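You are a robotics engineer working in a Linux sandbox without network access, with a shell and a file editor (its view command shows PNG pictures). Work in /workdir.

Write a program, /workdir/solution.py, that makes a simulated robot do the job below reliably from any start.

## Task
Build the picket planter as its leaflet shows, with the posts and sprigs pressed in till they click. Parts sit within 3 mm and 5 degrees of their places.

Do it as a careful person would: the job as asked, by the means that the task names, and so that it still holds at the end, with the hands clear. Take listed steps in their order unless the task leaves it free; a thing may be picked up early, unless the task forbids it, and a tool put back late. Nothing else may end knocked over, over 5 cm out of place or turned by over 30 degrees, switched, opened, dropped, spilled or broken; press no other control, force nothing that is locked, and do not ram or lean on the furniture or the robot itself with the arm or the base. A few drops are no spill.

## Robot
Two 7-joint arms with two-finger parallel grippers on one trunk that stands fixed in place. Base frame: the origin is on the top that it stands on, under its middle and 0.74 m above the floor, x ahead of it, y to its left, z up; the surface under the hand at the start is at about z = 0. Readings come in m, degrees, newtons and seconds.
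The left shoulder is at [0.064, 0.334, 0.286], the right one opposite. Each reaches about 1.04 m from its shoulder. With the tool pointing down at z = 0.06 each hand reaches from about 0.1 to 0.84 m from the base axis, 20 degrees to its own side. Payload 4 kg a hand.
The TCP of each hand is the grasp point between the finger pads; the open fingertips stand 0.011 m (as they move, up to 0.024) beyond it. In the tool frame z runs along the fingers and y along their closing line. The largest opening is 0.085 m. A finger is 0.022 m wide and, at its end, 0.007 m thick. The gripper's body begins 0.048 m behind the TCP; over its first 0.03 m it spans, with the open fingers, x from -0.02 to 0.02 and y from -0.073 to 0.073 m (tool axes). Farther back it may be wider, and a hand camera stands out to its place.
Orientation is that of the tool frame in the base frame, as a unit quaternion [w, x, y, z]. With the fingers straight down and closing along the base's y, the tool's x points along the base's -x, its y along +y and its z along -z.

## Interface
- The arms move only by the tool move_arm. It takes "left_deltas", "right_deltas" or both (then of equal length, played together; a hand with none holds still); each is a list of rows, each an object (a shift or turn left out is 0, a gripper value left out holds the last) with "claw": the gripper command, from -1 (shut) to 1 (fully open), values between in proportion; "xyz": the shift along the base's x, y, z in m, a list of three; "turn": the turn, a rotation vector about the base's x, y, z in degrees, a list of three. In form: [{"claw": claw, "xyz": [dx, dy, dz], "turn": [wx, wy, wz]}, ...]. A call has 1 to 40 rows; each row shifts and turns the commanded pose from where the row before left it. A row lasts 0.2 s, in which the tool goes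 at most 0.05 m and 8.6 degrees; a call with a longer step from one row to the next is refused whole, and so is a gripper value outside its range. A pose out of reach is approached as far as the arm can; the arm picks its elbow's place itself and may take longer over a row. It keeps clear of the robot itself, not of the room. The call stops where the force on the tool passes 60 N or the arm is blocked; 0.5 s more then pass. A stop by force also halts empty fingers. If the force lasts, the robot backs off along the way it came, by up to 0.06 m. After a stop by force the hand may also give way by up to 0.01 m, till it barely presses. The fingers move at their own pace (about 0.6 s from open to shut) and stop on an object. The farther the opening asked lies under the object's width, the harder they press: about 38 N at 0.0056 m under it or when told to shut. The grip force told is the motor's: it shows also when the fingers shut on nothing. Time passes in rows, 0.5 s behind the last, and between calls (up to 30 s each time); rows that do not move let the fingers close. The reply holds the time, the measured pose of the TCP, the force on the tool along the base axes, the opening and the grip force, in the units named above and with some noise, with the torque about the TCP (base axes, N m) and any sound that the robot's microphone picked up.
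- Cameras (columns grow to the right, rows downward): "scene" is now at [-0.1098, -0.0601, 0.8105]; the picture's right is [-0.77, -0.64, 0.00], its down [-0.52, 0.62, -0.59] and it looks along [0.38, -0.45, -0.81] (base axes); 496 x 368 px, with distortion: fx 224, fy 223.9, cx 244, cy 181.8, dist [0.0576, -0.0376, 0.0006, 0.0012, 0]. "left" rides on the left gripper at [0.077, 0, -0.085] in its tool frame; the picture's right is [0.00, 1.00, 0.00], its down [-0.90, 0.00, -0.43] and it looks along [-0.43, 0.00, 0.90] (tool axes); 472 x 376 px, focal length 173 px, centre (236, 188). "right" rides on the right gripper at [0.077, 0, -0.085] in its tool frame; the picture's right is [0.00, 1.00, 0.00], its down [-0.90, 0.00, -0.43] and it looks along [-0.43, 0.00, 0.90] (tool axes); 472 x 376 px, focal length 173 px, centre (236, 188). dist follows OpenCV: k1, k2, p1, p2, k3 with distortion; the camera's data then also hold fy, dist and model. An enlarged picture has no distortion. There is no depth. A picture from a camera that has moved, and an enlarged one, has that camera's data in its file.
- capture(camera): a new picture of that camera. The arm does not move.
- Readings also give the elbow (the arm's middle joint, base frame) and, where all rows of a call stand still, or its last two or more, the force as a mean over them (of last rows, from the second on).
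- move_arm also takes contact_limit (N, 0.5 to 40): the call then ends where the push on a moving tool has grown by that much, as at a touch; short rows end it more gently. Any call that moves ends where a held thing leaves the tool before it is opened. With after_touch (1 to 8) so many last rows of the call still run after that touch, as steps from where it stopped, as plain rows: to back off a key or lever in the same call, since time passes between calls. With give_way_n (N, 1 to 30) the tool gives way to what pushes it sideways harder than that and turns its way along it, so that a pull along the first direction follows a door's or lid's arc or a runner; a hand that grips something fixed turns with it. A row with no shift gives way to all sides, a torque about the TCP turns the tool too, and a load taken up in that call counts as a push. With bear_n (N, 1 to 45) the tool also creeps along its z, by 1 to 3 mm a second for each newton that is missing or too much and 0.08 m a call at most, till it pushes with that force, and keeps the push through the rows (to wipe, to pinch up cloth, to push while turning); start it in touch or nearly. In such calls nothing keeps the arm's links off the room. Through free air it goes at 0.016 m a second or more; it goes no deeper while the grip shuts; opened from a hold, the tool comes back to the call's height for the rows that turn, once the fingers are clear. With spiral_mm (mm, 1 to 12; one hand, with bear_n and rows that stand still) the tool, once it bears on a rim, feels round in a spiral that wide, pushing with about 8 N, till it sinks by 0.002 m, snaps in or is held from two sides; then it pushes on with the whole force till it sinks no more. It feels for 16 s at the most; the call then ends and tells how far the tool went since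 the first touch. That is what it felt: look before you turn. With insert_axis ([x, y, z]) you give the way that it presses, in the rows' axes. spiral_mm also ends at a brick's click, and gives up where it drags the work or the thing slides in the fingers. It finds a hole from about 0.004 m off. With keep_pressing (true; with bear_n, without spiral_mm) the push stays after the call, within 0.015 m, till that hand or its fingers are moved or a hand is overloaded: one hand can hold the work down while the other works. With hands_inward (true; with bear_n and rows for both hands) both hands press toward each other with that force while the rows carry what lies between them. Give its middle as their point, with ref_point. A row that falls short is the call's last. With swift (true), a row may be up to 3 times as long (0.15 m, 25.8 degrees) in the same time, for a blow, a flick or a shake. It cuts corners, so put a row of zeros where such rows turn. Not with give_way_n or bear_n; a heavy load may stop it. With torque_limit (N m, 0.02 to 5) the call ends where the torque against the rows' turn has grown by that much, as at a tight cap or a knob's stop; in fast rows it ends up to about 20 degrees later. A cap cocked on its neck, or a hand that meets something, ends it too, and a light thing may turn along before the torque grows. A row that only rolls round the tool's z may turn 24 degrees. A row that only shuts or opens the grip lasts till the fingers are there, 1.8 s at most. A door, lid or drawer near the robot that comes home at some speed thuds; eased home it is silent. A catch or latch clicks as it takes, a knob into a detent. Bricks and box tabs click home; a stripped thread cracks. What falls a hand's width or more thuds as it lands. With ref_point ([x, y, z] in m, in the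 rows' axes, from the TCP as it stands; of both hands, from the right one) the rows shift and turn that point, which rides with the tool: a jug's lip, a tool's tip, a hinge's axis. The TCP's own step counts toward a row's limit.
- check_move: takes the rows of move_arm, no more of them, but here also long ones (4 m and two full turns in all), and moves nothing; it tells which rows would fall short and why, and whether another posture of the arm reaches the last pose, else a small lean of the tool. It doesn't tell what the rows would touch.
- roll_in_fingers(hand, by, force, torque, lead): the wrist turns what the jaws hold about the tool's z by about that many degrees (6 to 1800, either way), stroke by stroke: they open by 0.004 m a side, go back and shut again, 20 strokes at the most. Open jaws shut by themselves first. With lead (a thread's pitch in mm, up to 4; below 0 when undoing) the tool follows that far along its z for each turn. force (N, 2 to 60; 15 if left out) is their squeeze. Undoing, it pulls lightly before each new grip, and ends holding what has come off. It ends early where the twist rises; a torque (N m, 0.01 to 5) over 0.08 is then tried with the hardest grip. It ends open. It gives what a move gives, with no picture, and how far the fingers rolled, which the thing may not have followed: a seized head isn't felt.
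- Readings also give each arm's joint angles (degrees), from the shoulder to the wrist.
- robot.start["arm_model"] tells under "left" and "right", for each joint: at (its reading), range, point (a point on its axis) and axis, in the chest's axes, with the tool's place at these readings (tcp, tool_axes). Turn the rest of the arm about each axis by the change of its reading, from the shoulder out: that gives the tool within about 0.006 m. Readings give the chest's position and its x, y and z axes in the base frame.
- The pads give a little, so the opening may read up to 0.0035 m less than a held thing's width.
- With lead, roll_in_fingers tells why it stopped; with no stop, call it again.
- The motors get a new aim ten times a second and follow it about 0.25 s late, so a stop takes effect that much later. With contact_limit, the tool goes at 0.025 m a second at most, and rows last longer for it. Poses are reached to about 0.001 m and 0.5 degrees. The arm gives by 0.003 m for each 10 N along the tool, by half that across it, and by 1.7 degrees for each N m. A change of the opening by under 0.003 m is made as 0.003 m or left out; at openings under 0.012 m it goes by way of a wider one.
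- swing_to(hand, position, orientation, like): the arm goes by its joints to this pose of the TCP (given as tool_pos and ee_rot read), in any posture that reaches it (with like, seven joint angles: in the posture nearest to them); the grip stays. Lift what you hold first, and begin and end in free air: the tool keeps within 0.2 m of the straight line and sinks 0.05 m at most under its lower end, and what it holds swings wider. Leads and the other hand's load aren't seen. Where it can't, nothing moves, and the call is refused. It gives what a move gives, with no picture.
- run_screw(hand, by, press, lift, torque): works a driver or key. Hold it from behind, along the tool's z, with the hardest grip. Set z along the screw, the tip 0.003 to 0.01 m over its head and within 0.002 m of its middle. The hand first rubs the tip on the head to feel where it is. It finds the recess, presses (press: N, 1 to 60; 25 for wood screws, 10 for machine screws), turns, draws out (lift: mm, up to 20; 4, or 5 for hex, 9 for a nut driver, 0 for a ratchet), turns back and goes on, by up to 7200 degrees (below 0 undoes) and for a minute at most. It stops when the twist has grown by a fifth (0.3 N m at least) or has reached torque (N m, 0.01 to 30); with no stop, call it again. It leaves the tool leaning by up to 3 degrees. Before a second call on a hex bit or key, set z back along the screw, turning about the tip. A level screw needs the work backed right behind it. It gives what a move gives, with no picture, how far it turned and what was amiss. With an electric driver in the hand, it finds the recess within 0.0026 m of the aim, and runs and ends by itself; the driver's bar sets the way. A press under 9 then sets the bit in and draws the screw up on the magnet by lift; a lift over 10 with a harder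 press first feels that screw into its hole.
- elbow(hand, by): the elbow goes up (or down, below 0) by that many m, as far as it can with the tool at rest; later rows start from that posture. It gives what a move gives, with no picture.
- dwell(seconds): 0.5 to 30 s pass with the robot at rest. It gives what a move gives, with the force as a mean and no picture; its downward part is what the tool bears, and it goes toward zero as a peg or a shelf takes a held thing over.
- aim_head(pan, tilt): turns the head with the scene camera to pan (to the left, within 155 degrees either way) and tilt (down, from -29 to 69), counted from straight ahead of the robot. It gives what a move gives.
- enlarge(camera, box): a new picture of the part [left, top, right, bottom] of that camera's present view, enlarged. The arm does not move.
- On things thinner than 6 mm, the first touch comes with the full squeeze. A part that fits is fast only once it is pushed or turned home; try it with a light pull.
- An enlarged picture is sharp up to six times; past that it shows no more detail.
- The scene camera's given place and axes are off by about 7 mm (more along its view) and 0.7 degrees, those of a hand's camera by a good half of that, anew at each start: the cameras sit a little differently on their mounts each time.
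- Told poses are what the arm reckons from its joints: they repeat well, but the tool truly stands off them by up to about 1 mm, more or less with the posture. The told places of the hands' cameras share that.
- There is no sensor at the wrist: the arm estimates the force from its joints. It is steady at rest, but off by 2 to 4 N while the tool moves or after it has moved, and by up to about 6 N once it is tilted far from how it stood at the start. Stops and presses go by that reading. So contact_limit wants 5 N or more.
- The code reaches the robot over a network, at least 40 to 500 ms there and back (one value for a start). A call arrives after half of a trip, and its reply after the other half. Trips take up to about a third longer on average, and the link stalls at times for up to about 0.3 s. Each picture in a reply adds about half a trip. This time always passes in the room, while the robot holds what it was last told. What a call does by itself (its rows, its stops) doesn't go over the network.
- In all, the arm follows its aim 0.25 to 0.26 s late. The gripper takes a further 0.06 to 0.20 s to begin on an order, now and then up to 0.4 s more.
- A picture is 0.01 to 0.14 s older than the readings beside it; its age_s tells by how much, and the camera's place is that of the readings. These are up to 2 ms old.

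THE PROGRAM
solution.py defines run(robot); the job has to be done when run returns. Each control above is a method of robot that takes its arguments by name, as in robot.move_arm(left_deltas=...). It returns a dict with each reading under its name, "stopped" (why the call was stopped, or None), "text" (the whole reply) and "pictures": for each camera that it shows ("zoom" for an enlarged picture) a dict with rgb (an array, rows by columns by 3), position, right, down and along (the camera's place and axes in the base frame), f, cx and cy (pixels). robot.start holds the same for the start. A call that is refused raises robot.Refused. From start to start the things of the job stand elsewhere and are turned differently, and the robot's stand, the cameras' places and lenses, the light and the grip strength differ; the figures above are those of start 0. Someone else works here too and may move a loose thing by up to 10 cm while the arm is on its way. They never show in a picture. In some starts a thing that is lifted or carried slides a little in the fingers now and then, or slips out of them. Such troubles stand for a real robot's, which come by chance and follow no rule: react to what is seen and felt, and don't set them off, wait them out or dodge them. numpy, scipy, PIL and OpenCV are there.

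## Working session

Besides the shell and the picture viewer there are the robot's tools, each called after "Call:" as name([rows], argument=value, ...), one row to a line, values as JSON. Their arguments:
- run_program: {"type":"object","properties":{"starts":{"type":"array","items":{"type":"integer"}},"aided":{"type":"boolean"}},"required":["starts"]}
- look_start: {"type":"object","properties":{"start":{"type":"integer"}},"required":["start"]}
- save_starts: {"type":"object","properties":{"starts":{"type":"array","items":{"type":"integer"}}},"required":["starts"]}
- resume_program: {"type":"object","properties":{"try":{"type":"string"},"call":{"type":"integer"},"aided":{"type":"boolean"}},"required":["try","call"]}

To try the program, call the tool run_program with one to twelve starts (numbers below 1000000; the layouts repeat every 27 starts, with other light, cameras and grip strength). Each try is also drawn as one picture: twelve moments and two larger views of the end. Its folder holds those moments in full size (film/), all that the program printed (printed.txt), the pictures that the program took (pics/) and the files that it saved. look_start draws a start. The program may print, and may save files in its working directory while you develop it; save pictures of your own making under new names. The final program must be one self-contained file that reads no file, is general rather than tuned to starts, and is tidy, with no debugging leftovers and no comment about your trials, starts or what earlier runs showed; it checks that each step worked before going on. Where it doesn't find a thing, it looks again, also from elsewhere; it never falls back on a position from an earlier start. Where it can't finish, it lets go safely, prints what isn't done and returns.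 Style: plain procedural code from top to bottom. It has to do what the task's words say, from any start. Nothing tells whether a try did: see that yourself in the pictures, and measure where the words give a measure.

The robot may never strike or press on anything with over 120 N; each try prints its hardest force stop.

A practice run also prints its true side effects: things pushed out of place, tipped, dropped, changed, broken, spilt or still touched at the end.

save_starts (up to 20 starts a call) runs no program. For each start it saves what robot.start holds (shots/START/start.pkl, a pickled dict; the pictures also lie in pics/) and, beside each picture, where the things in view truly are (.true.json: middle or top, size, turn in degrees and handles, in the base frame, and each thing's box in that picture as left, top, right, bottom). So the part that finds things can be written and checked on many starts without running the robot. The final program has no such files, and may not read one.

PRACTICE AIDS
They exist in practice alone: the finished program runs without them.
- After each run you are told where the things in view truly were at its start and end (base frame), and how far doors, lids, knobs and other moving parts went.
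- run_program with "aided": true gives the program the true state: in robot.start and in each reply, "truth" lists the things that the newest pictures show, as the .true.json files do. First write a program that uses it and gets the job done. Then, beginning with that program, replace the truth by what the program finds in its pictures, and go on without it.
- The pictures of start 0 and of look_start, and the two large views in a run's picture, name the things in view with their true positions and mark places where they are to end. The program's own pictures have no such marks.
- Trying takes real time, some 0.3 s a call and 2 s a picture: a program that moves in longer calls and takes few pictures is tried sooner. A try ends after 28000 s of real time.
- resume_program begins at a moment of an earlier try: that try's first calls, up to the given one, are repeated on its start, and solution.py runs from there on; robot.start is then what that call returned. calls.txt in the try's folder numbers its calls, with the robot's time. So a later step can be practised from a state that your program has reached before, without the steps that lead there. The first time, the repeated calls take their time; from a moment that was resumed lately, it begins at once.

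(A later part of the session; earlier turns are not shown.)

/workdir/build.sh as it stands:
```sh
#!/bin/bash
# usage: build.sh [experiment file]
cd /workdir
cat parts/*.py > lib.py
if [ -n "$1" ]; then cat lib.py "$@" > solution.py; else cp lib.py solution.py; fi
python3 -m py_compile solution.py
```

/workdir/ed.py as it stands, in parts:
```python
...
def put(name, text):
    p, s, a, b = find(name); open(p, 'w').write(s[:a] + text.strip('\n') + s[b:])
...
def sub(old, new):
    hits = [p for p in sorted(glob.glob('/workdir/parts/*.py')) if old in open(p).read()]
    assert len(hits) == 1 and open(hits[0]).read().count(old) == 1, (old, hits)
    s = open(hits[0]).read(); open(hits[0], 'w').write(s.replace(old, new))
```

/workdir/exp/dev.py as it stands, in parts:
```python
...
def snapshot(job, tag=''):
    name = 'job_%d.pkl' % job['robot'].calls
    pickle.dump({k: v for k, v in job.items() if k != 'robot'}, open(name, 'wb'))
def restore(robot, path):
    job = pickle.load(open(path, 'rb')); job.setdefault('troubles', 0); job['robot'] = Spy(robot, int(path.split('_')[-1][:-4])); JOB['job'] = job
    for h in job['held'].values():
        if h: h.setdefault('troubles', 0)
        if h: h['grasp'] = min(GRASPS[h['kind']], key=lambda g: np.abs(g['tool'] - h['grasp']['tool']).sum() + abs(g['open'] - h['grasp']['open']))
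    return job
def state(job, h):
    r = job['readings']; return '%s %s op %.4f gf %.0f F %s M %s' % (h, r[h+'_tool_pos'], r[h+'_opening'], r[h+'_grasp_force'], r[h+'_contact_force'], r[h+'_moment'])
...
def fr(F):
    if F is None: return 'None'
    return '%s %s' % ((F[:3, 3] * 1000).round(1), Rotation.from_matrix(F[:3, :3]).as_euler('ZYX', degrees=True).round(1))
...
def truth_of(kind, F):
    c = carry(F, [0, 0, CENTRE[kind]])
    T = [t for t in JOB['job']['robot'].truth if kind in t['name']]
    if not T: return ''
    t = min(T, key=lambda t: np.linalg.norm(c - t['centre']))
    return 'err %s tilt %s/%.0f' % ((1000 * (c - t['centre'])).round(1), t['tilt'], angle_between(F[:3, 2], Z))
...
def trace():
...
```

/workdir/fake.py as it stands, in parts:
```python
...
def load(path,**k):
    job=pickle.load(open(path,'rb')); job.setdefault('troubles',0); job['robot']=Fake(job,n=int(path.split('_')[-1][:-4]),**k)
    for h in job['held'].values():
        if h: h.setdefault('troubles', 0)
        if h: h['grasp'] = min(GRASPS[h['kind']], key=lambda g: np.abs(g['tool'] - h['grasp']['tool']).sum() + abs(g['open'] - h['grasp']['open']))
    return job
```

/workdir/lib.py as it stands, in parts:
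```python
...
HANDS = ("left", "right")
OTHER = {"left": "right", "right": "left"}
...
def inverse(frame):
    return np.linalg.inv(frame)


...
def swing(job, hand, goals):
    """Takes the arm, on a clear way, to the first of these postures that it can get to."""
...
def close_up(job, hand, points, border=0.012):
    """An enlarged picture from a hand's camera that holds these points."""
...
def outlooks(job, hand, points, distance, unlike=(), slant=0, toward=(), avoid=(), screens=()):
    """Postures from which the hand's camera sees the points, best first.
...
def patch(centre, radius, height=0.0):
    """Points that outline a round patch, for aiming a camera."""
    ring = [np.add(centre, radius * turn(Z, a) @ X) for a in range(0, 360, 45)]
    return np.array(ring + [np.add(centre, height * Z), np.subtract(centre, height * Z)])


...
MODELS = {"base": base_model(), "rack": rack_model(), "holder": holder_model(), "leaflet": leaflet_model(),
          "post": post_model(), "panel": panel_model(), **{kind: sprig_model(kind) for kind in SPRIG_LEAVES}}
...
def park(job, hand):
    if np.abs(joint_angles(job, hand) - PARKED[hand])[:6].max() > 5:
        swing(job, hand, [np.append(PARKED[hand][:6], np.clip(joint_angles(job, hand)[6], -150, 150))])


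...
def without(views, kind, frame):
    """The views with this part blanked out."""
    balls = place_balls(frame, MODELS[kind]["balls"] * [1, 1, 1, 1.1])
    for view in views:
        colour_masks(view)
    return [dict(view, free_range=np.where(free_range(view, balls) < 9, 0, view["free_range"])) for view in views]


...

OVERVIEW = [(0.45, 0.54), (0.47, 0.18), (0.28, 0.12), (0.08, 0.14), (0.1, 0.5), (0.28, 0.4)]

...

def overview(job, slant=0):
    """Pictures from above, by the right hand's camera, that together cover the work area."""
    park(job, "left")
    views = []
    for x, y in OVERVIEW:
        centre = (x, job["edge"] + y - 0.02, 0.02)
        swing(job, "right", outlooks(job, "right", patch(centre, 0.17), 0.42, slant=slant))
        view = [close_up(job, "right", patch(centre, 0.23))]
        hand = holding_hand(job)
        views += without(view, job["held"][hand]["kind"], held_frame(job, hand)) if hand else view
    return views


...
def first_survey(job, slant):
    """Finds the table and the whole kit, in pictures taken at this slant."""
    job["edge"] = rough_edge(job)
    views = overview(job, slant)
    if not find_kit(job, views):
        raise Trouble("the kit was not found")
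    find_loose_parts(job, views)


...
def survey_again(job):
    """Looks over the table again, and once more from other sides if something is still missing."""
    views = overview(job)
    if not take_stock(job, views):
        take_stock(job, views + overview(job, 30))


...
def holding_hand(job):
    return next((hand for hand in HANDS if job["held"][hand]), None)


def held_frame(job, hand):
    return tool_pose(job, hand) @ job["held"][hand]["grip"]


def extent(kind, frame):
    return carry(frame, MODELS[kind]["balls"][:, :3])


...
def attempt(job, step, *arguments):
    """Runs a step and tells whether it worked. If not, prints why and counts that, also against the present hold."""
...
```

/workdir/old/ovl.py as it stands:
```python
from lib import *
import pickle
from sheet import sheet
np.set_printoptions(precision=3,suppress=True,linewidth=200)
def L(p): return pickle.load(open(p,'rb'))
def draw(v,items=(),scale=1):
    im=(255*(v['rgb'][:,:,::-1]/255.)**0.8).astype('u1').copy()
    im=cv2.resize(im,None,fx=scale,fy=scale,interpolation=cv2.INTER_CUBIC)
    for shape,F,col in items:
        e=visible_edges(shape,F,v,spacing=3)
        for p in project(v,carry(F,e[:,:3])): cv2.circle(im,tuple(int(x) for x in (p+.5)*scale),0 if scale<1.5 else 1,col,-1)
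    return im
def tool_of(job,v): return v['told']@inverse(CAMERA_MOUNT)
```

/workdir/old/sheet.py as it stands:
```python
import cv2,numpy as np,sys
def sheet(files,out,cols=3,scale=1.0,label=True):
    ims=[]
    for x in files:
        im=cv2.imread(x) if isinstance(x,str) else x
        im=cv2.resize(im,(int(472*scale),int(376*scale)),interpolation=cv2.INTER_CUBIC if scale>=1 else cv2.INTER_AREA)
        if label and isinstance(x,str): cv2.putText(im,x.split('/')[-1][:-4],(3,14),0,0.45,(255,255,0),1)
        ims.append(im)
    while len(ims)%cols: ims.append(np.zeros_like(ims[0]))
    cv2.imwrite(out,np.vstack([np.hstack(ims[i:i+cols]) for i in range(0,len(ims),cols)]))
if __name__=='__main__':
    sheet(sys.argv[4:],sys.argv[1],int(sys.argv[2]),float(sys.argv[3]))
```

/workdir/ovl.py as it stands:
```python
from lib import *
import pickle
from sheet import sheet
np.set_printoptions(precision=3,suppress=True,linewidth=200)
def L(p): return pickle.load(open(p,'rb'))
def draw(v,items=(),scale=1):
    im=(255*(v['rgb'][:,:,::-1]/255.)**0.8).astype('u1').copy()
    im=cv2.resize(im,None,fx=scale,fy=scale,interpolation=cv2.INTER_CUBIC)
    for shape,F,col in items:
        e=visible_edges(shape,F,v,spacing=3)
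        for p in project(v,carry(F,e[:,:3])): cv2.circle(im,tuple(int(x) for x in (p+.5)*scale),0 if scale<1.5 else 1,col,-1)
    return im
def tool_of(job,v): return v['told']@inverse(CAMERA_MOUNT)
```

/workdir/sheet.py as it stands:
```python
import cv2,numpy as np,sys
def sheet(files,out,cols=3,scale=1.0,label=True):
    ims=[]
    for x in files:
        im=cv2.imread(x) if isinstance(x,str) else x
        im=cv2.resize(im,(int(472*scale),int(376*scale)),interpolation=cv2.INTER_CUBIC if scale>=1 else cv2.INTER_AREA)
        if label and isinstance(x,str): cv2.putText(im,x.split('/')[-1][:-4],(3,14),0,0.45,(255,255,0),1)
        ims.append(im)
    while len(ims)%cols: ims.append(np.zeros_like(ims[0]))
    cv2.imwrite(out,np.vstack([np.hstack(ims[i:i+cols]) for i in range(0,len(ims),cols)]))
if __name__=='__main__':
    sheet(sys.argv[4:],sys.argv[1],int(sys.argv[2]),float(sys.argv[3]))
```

View /workdir/tmp/scenes.png

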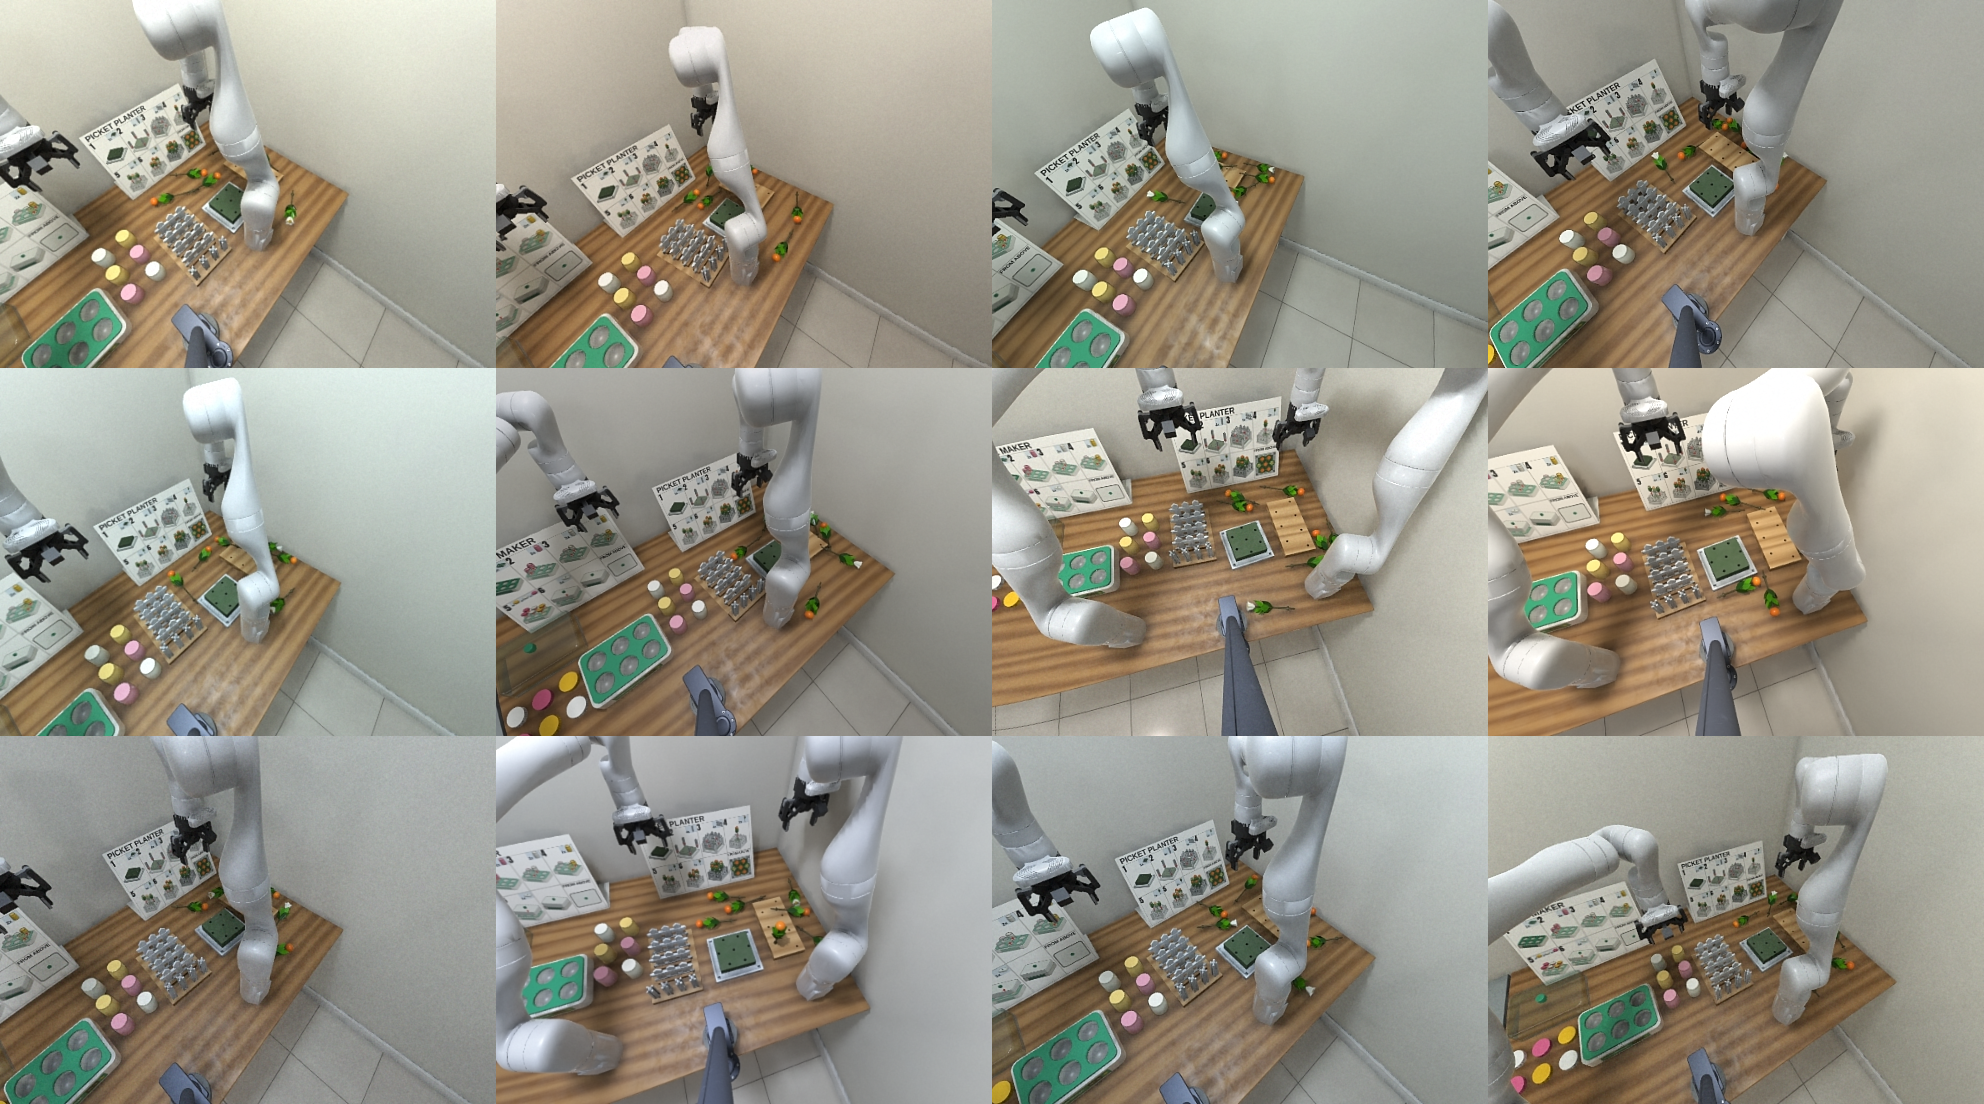

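```bash
cd /workdir && python3 - <<'E'
from ovl import *
import glob
ims=[]
for d,lo,hi in (('runs/034_start40',637,664),('runs/034_start72',638,664)):
    fs=sorted((int(f.split('/v')[-1][:-4]),f) for f in glob.glob(d+'/v*.pkl'))
    fs=[f for n,f in fs if lo<=n<=hi]
    print(d,fs)
    for f in (fs[0],fs[4],fs[6],fs[10]):
        v=L(f); ims.append(cv2.resize(draw(v),(640,510)))
cv2.imwrite('tmp/a.png',np.vstack([np.hstack(ims[k:k+2]) for k in (0,4)]))
cv2.imwrite('tmp/b.png',np.vstack([np.hstack(ims[k:k+2]) for k in (2,6)]))
print(v['rgb'].shape)
E
```

```text
runs/034_start40 ['runs/034_start40/v641.pkl', 'runs/034_start40/v643.pkl', 'runs/034_start40/v646.pkl', 'runs/034_start40/v648.pkl', 'runs/034_start40/v650.pkl', 'runs/034_start40/v652.pkl', 'runs/034_start40/v654.pkl', 'runs/034_start40/v656.pkl', 'runs/034_start40/v658.pkl', 'runs/034_start40/v660.pkl', 'runs/034_start40/v662.pkl', 'runs/034_start40/v664.pkl']
runs/034_start72 ['runs/034_start72/v640.pkl', 'runs/034_start72/v642.pkl', 'runs/034_start72/v644.pkl', 'runs/034_start72/v646.pkl', 'runs/034_start72/v648.pkl', 'runs/034_start72/v650.pkl', 'runs/034_start72/v652.pkl', 'runs/034_start72/v654.pkl', 'runs/034_start72/v656.pkl', 'runs/034_start72/v660.pkl', 'runs/034_start72/v662.pkl', 'runs/034_start72/v664.pkl']
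(376, 472, 3)
```

View /workdir/tmp/a.png

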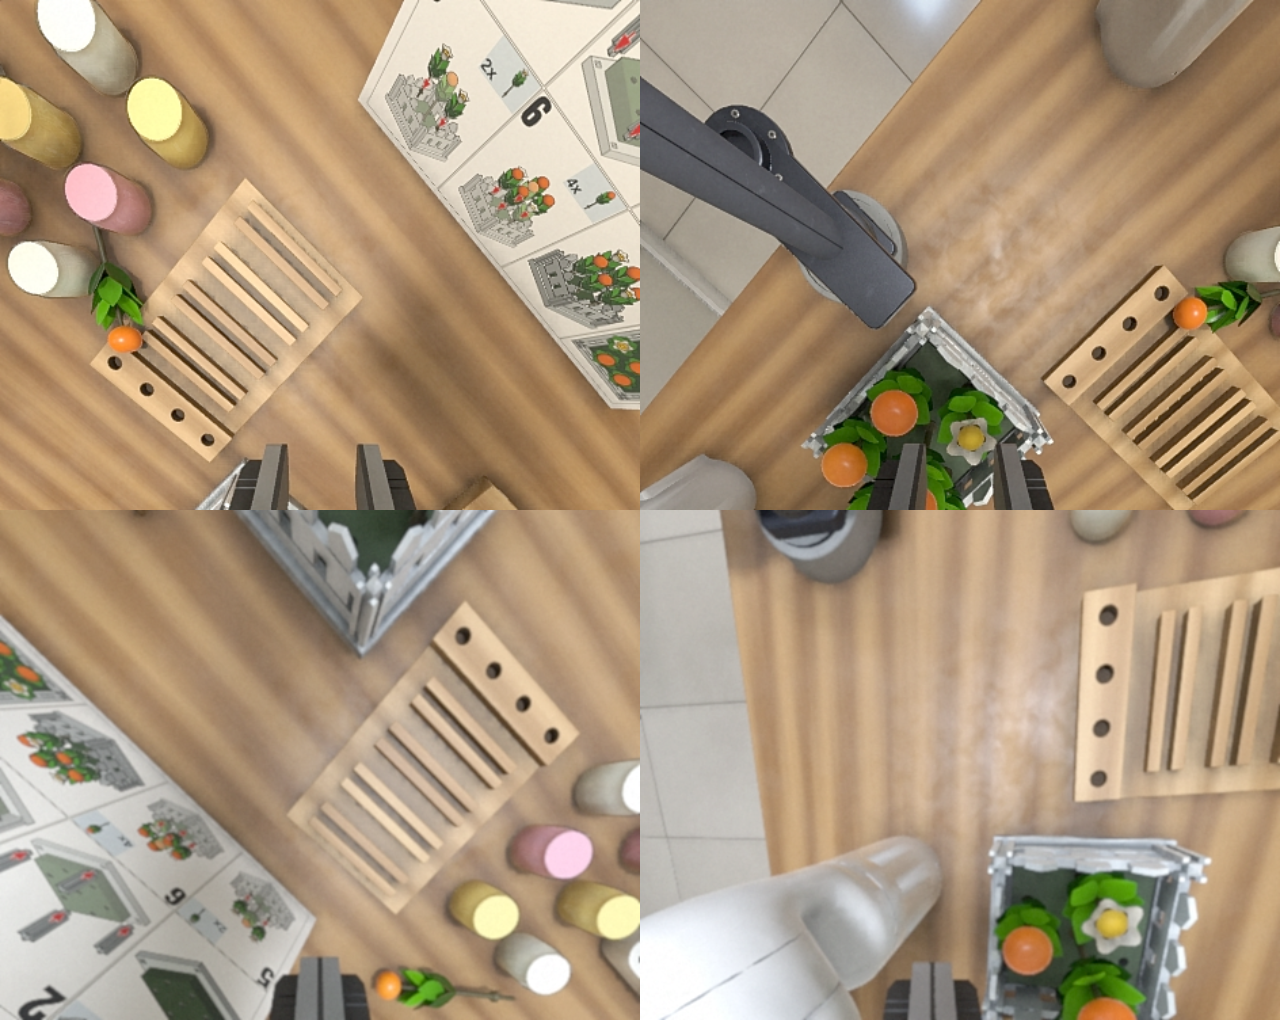

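```bash
cd /workdir && ls runs/034_start72/v6[0-3]*.pkl runs/034_start40/v6[0-3]*.pkl; python3 - <<'E'
from ovl import *
import glob
ims=[]
for f in ('72/v616','72/v617','72/v620','72/v621','72/v629','72/v630','40/v626','40/v627','40/v595'):
    try: v=L('runs/034_start'+f+'.pkl')
    except Exception as e: print(e); v=dict(rgb=np.zeros((376,472,3),'u1'))
    ims.append(cv2.resize(draw(v),(590,470)))
cv2.imwrite('tmp/a.png',np.vstack([np.hstack(ims[k:k+3]) for k in (0,3,6)]))
E
```

```text
runs/034_start40/v600.pkl
runs/034_start40/v614.pkl
runs/034_start40/v617.pkl
runs/034_start40/v626.pkl
runs/034_start40/v627.pkl
runs/034_start72/v601.pkl
runs/034_start72/v602.pkl
runs/034_start72/v616.pkl
runs/034_start72/v617.pkl
runs/034_start72/v620.pkl
runs/034_start72/v621.pkl
runs/034_start72/v630.pkl
runs/034_start72/v631.pkl
[Errno 2] No such file or directory: 'runs/034_start72/v629.pkl'
```

View /workdir/tmp/a.png

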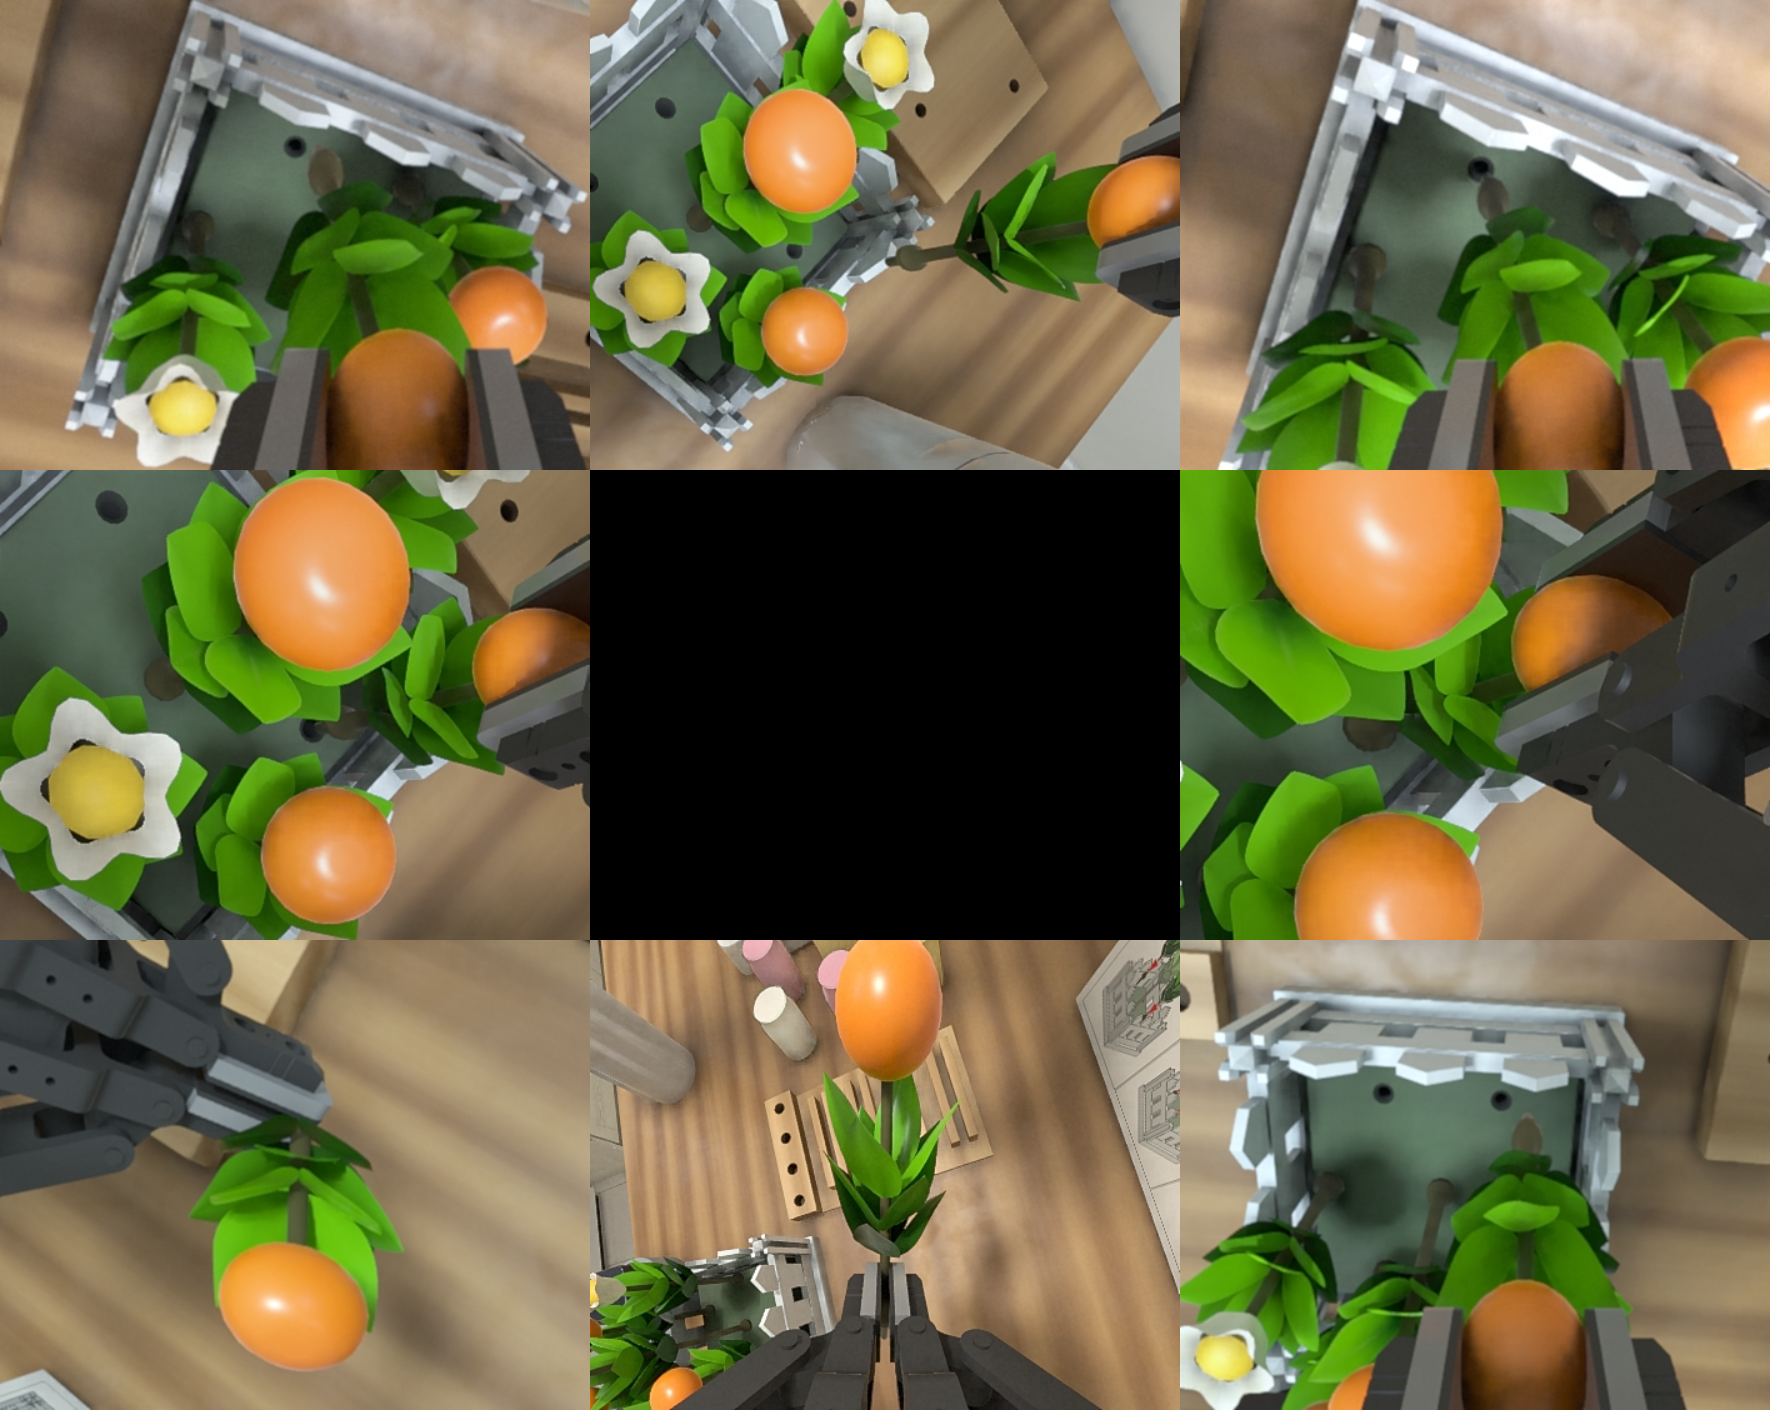

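```bash
cd /workdir && ls runs/034_start40/job_6* runs/034_start72/job_6* runs/034_start72/job_5*; grep -c REFUSED runs/034_start40/printed.txt; grep -n REFUSED runs/034_start40/printed.txt runs/034_start72/printed.txt | cut -c1-90; ls exp | tail -5; cat exp/$(ls exp | tail -1); cat ed.py
```

```text
runs/034_start40/job_606.pkl
runs/034_start40/job_622.pkl
runs/034_start40/job_632.pkl
runs/034_start40/job_637.pkl
runs/034_start40/job_664.pkl
runs/034_start40/job_688.pkl
runs/034_start72/job_517.pkl
runs/034_start72/job_540.pkl
runs/034_start72/job_551.pkl
runs/034_start72/job_568.pkl
runs/034_start72/job_582.pkl
runs/034_start72/job_596.pkl
runs/034_start72/job_607.pkl
runs/034_start72/job_632.pkl
runs/034_start72/job_638.pkl
runs/034_start72/job_64.pkl
runs/034_start72/job_664.pkl
runs/034_start72/job_675.pkl
runs/034_start72/job_690.pkl
2
runs/034_start40/printed.txt:124:   #348 swing_to REFUSED it found no way there; nothing m
runs/034_start40/printed.txt:137:   #392 swing_to REFUSED it found no way there; nothing m
runs/034_start72/printed.txt:153:   #353 swing_to REFUSED it found no way there; nothing m
runs/034_start72/printed.txt:154:   #354 swing_to REFUSED it found no way there; nothing m
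runs/034_start72/printed.txt:155:   #355 swing_to REFUSED it found no way there; nothing m
runs/034_start72/printed.txt:184:   #459 swing_to REFUSED it found no way there; nothing m
runs/034_start72/printed.txt:185:   #462 swing_to REFUSED it found no way there; nothing m
runs/034_start72/printed.txt:205:   #492 swing_to REFUSED it found no way there; nothing m
runs/034_start72/printed.txt:206:   #495 swing_to REFUSED it found no way there; nothing m
runs/034_start72/printed.txt:213:   #521 swing_to REFUSED it found no way there; nothing m
runs/034_start72/printed.txt:214:   #522 swing_to REFUSED it found no way there; nothing m
runs/034_start72/printed.txt:238:   #583 swing_to REFUSED it found no way there; nothing m
runs/034_start72/printed.txt:282:   #733 swing_to REFUSED it found no way there; nothing m
runs/034_start72/printed.txt:285:   #751 swing_to REFUSED it found no way there; nothing m
runs/034_start72/printed.txt:286:   #753 swing_to REFUSED it found no way there; nothing m
e6.py
e7.py
e8.py
e9.py
patch.py
s=open('exp/e2.py').read()
s=s.replace("""    swing('left',pick('left',pose([0.40,0.05,0.33],Rl)))""","""    q1=pick('left',pose([0.40,0.05,0.36],Rl)); q0=np.array(st['left_joint angles']); print(q0,q1)
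    print(forward(arms['left'],np.linspace(q0,q1,7))[0][:,:3,3].round(3))
    for q in np.linspace(q0,q1,5)[1:]: swing('left',q)""").replace("B=[176,130,296,226]","B=[176,150,296,246]")
open('exp/e2.py','w').write(s)
import glob
def find(name):
    for p in sorted(glob.glob('/workdir/parts/*.py')):
        s = open(p).read(); a = s.find('\ndef %s(' % name)
        if a >= 0:
            b = s.find('\n\n\n', a + 1); b = len(s.rstrip('\n')) if b < 0 else b
            return p, s, a + 1, b
    raise KeyError(name)
def put(name, text):
    p, s, a, b = find(name); open(p, 'w').write(s[:a] + text.strip('\n') + s[b:])
def drop(name):
    p, s, a, b = find(name); open(p, 'w').write(s[:a] + s[b + 3:])
def after(name, text):
    p, s, a, b = find(name); open(p, 'w').write(s[:b] + '\n\n\n' + text.strip('\n') + s[b:])
def sub(old, new):
    hits = [p for p in sorted(glob.glob('/workdir/parts/*.py')) if old in open(p).read()]
    assert len(hits) == 1 and open(hits[0]).read().count(old) == 1, (old, hits)
    s = open(hits[0]).read(); open(hits[0], 'w').write(s.replace(old, new))
```

```bash
cd /workdir && cp -r parts parts_034 && python3 - <<'E'
from ed import *
put('overview','''
def overview(job, spots, slant=0):
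    """Pictures of these spots (x, and y from the table's edge) from above, by a hand's camera."""
    views = []
    for x, y in spots:
        centre = (x, job["edge"] + y - 0.02, 0.02)
        camera, hand = "left" if centre[1] > 0.2 else "right", holding_hand(job)
        park(job, OTHER[camera])
        swing(job, camera, outlooks(job, camera, patch(centre, 0.17), 0.42, slant=slant))
        view = [close_up(job, camera, patch(centre, 0.23))]
        views += without(view, job["held"][hand]["kind"], held_frame(job, hand)) if hand else view
    return views
''')
sub("OVERVIEW = [(0.45, 0.54), (0.47, 0.18), (0.28, 0.12), (0.08, 0.14), (0.1, 0.5), (0.28, 0.4)]",
"WORK_AREA = [(0.45, 0.54), (0.47, 0.18), (0.28, 0.12), (0.08, 0.14), (0.1, 0.5), (0.28, 0.4)]\nNEXT_DOOR = [(0.45, 0.76), (0.18, 0.76), (0.18, 0.96), (0.45, 0.96)]")
sub("views = overview(job, slant)","views = overview(job, WORK_AREA, slant)")
sub("    views = overview(job)\n","    views = overview(job, WORK_AREA)\n")
sub("views + overview(job, 30))","views + overview(job, WORK_AREA, 30))")
E
cat > exp/e40.py <<'E'

def run(robot):
    trace()
    job = restore(robot, '/workdir/runs/034_start40/job_632.pkl')
    h = holding_hand(job); print(state(job, h), job['held'][h]['grasp']['open'])
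    for c in HANDS: close_up(job, c, extent('short', held_frame(job, h)), 0.03)
    print(truth_of('short', held_frame(job, h)), fr(job['held'][h]['grip']))
    so = globals()['swing_once']
    def w(job, hand, q):
        try: so(job, hand, q)
        finally: print('   swung', job['robot'].calls, state(job, h))
    globals()['swing_once'] = w
    print(attempt(job, next_step))
    globals()['swing_once'] = so
    snapshot(job)
    overview(job, NEXT_DOOR); overview(job, NEXT_DOOR, 30)
    snapshot(job)
E
./build.sh exp/dev.py exp/e40.py
```

```text
(no output)
```

Call:
resume_program(try="034_start40", call=630, aided=true)

```text
start 40: the program ran to its end; ended at 1643 s after 24 calls; force stops 0; side effects: none; picture: runs/035_start40/film.png
truly, at the start (base frame, m): planter base middle [0.172, -0.068, 0.026], turned -89.0 degrees; fence panel middle [0.3, 0.129, 0.053], turned -88.0 degrees; fence panel middle [0.35, 0.13, 0.053], turned -88.0 degrees; fence panel middle [0.4, 0.131, 0.053], turned -88.0 degrees; fence panel middle [0.45, 0.133, 0.053], turned -88.0 degrees; corner post middle [0.244, 0.19, 0.058], turned -88.0 degrees; corner post middle [0.245, 0.148, 0.058], turned -88.0 degrees; corner post middle [0.246, 0.106, 0.058], turned -88.0 degrees; corner post middle [0.247, 0.064, 0.058], turned -88.0 degrees; tall mandarin sprig middle [0.332, -0.07, 0.024], turned 119.0 degrees; blossom sprig middle [0.107, -0.181, 0.017], turned 107.0 degrees; blossom sprig middle [0.23, -0.413, 0.018], turned -91.0 degrees; short mandarin sprig middle [0.364, -0.362, 0.025], turned 109.0 degrees; short mandarin sprig middle [0.372, -0.161, 0.027], turned 118.0 degrees; short mandarin sprig middle [0.502, -0.107, 0.025], turned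 117.0 degrees; short mandarin sprig middle [0.47, -0.372, 0.025], turned 119.0 degrees
truly, at the end (base frame, m): planter base middle [0.173, -0.068, 0.026], turned -88.0 degrees; fence panel middle [0.171, 0.004, 0.068], turned 2.0 degrees; fence panel middle [0.245, -0.066, 0.068], turned -88.0 degrees; fence panel middle [0.175, -0.14, 0.068], turned -178.0 degrees; fence panel middle [0.101, -0.07, 0.068], turned -88.0 degrees; corner post middle [0.102, -0.142, 0.057], turned -179.0 degrees; corner post middle [0.099, 0.002, 0.057], turned 1.0 degrees; corner post middle [0.243, 0.006, 0.057], turned -179.0 degrees; corner post middle [0.246, -0.138, 0.057], turned 91.0 degrees; tall mandarin sprig middle [0.173, -0.068, 0.129], turned 6.0 degrees; blossom sprig middle [0.171, -0.014, 0.113], turned -17.0 degrees; blossom sprig middle [0.174, -0.122, 0.113], turned 40.0 degrees; short mandarin sprig middle [0.126, -0.096, 0.11], turned -171.0 degrees; short mandarin sprig middle [0.186, 0.264, 0.022], turned 15.0 degrees; short mandarin sprig middle [0.125, -0.042, 0.11], turned 111.0 degrees; short mandarin sprig middle [0.22, -0.094, 0.11], turned 103.0 degrees
left [0.4311, 0.0201, 0.2891] op 0.0224 gf 36 F [0.0, 0.7, -0.4] M [-0.13, -0.07, -0.06] 0.045
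err [2.  1.  4.2] tilt 46/48 [ 31.   -0.4 157.2] [ 108.8   -3.8 -168.6]
SET #634 t=0 real=3 14 Lt-12/45
   swung 635 left [0.4309, 0.0203, 0.2893] op 0.0224 gf 35 F [0.3, 0.9, 0.2] M [0.04, -0.04, -0.25]
   swung 636 left [0.4308, 0.0203, 0.2893] op 0.0224 gf 36 F [0.3, 0.9, 0.2] M [0.03, -0.05, -0.24]
   swung 637 left [0.3558, 0.0205, 0.2978] op 0.0224 gf 36 F [0.7, -0.3, 1.2] M [0.13, 0.0, -0.1]
   #638 OFF left [ 38.  14.   5.  94. -19.  70.  59.] [ 54.  14.  -0.  95. -13.  72. -81.] [51. 12.  4. 96. -7. 67.  3.]
   #638 swing_to t=1604 stopped=stopped (left hand): the held thing left the tool thud, thud
   #639 dwell t=1606 stopped=- thud
   swung 639 left [0.317, -0.0029, 0.2953] op 0.0000 gf 27 F [0.1, 0.3, 0.1] M [0.1, -0.08, -0.18]
Trouble: the part has left the fingers.
False
   #640 OFF left [51. 12.  4. 96. -7. 67.  3.] [-11.   0.   0.  82.  -8.  92.  55.] [ 2. -0. 13. 82. -8. 92. 56.]
```

```bash
cd /workdir && ls runs/035_start40/ runs/035_start40/film; python3 - <<'E'
from ovl import *
from fake import load
job=load('runs/034_start40/job_632.pkl')
F=held_frame(job,'left')
ims=[cv2.resize(draw(L('runs/035_start40/v%d.pkl'%n),[(MODELS['short']['shape'],F,(255,0,255))],2),(944,752)) for n in (633,634)]
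cv2.imwrite('tmp/a.png',np.hstack(ims))
print(job['held']['left']['grasp'], inverse(job['held']['left']['grip']))
E
```

```text
runs/035_start40/:
calls.txt
film
film.png
job_634.pkl
job_639.pkl
job_656.pkl
pics
printed.txt
solution.py
v633.pkl
v634.pkl
v641.pkl
v643.pkl
v645.pkl
v647.pkl
v649.pkl
v651.pkl
v654.pkl
v656.pkl

runs/035_start40/film:
00_0s.png
01_61s.png
02_139s.png
03_200s.png
04_286s.png
05_397s.png
06_559s.png
07_768s.png
08_1055s.png
09_1240s.png
10_1451s.png
11_1643s.png
{'tool': array([[-0.978,  0.   ,  0.208, -0.002],
       [ 0.   ,  1.   ,  0.   ,  0.   ],
       [-0.208,  0.   , -0.978,  0.16 ],
       [ 0.   ,  0.   ,  0.   ,  1.   ]]), 'pinch': array([0.001, 0.   , 0.145]), 'width': 0.031, 'open': 0.045, 'cost': 0.049777777777777775, 'zone': 'top', 'final': True} [[-0.321  0.945  0.066 -0.   ]
 [ 0.924  0.328 -0.197  0.003]
 [-0.208 -0.002 -0.978  0.16 ]
 [ 0.     0.     0.     1.   ]]
```

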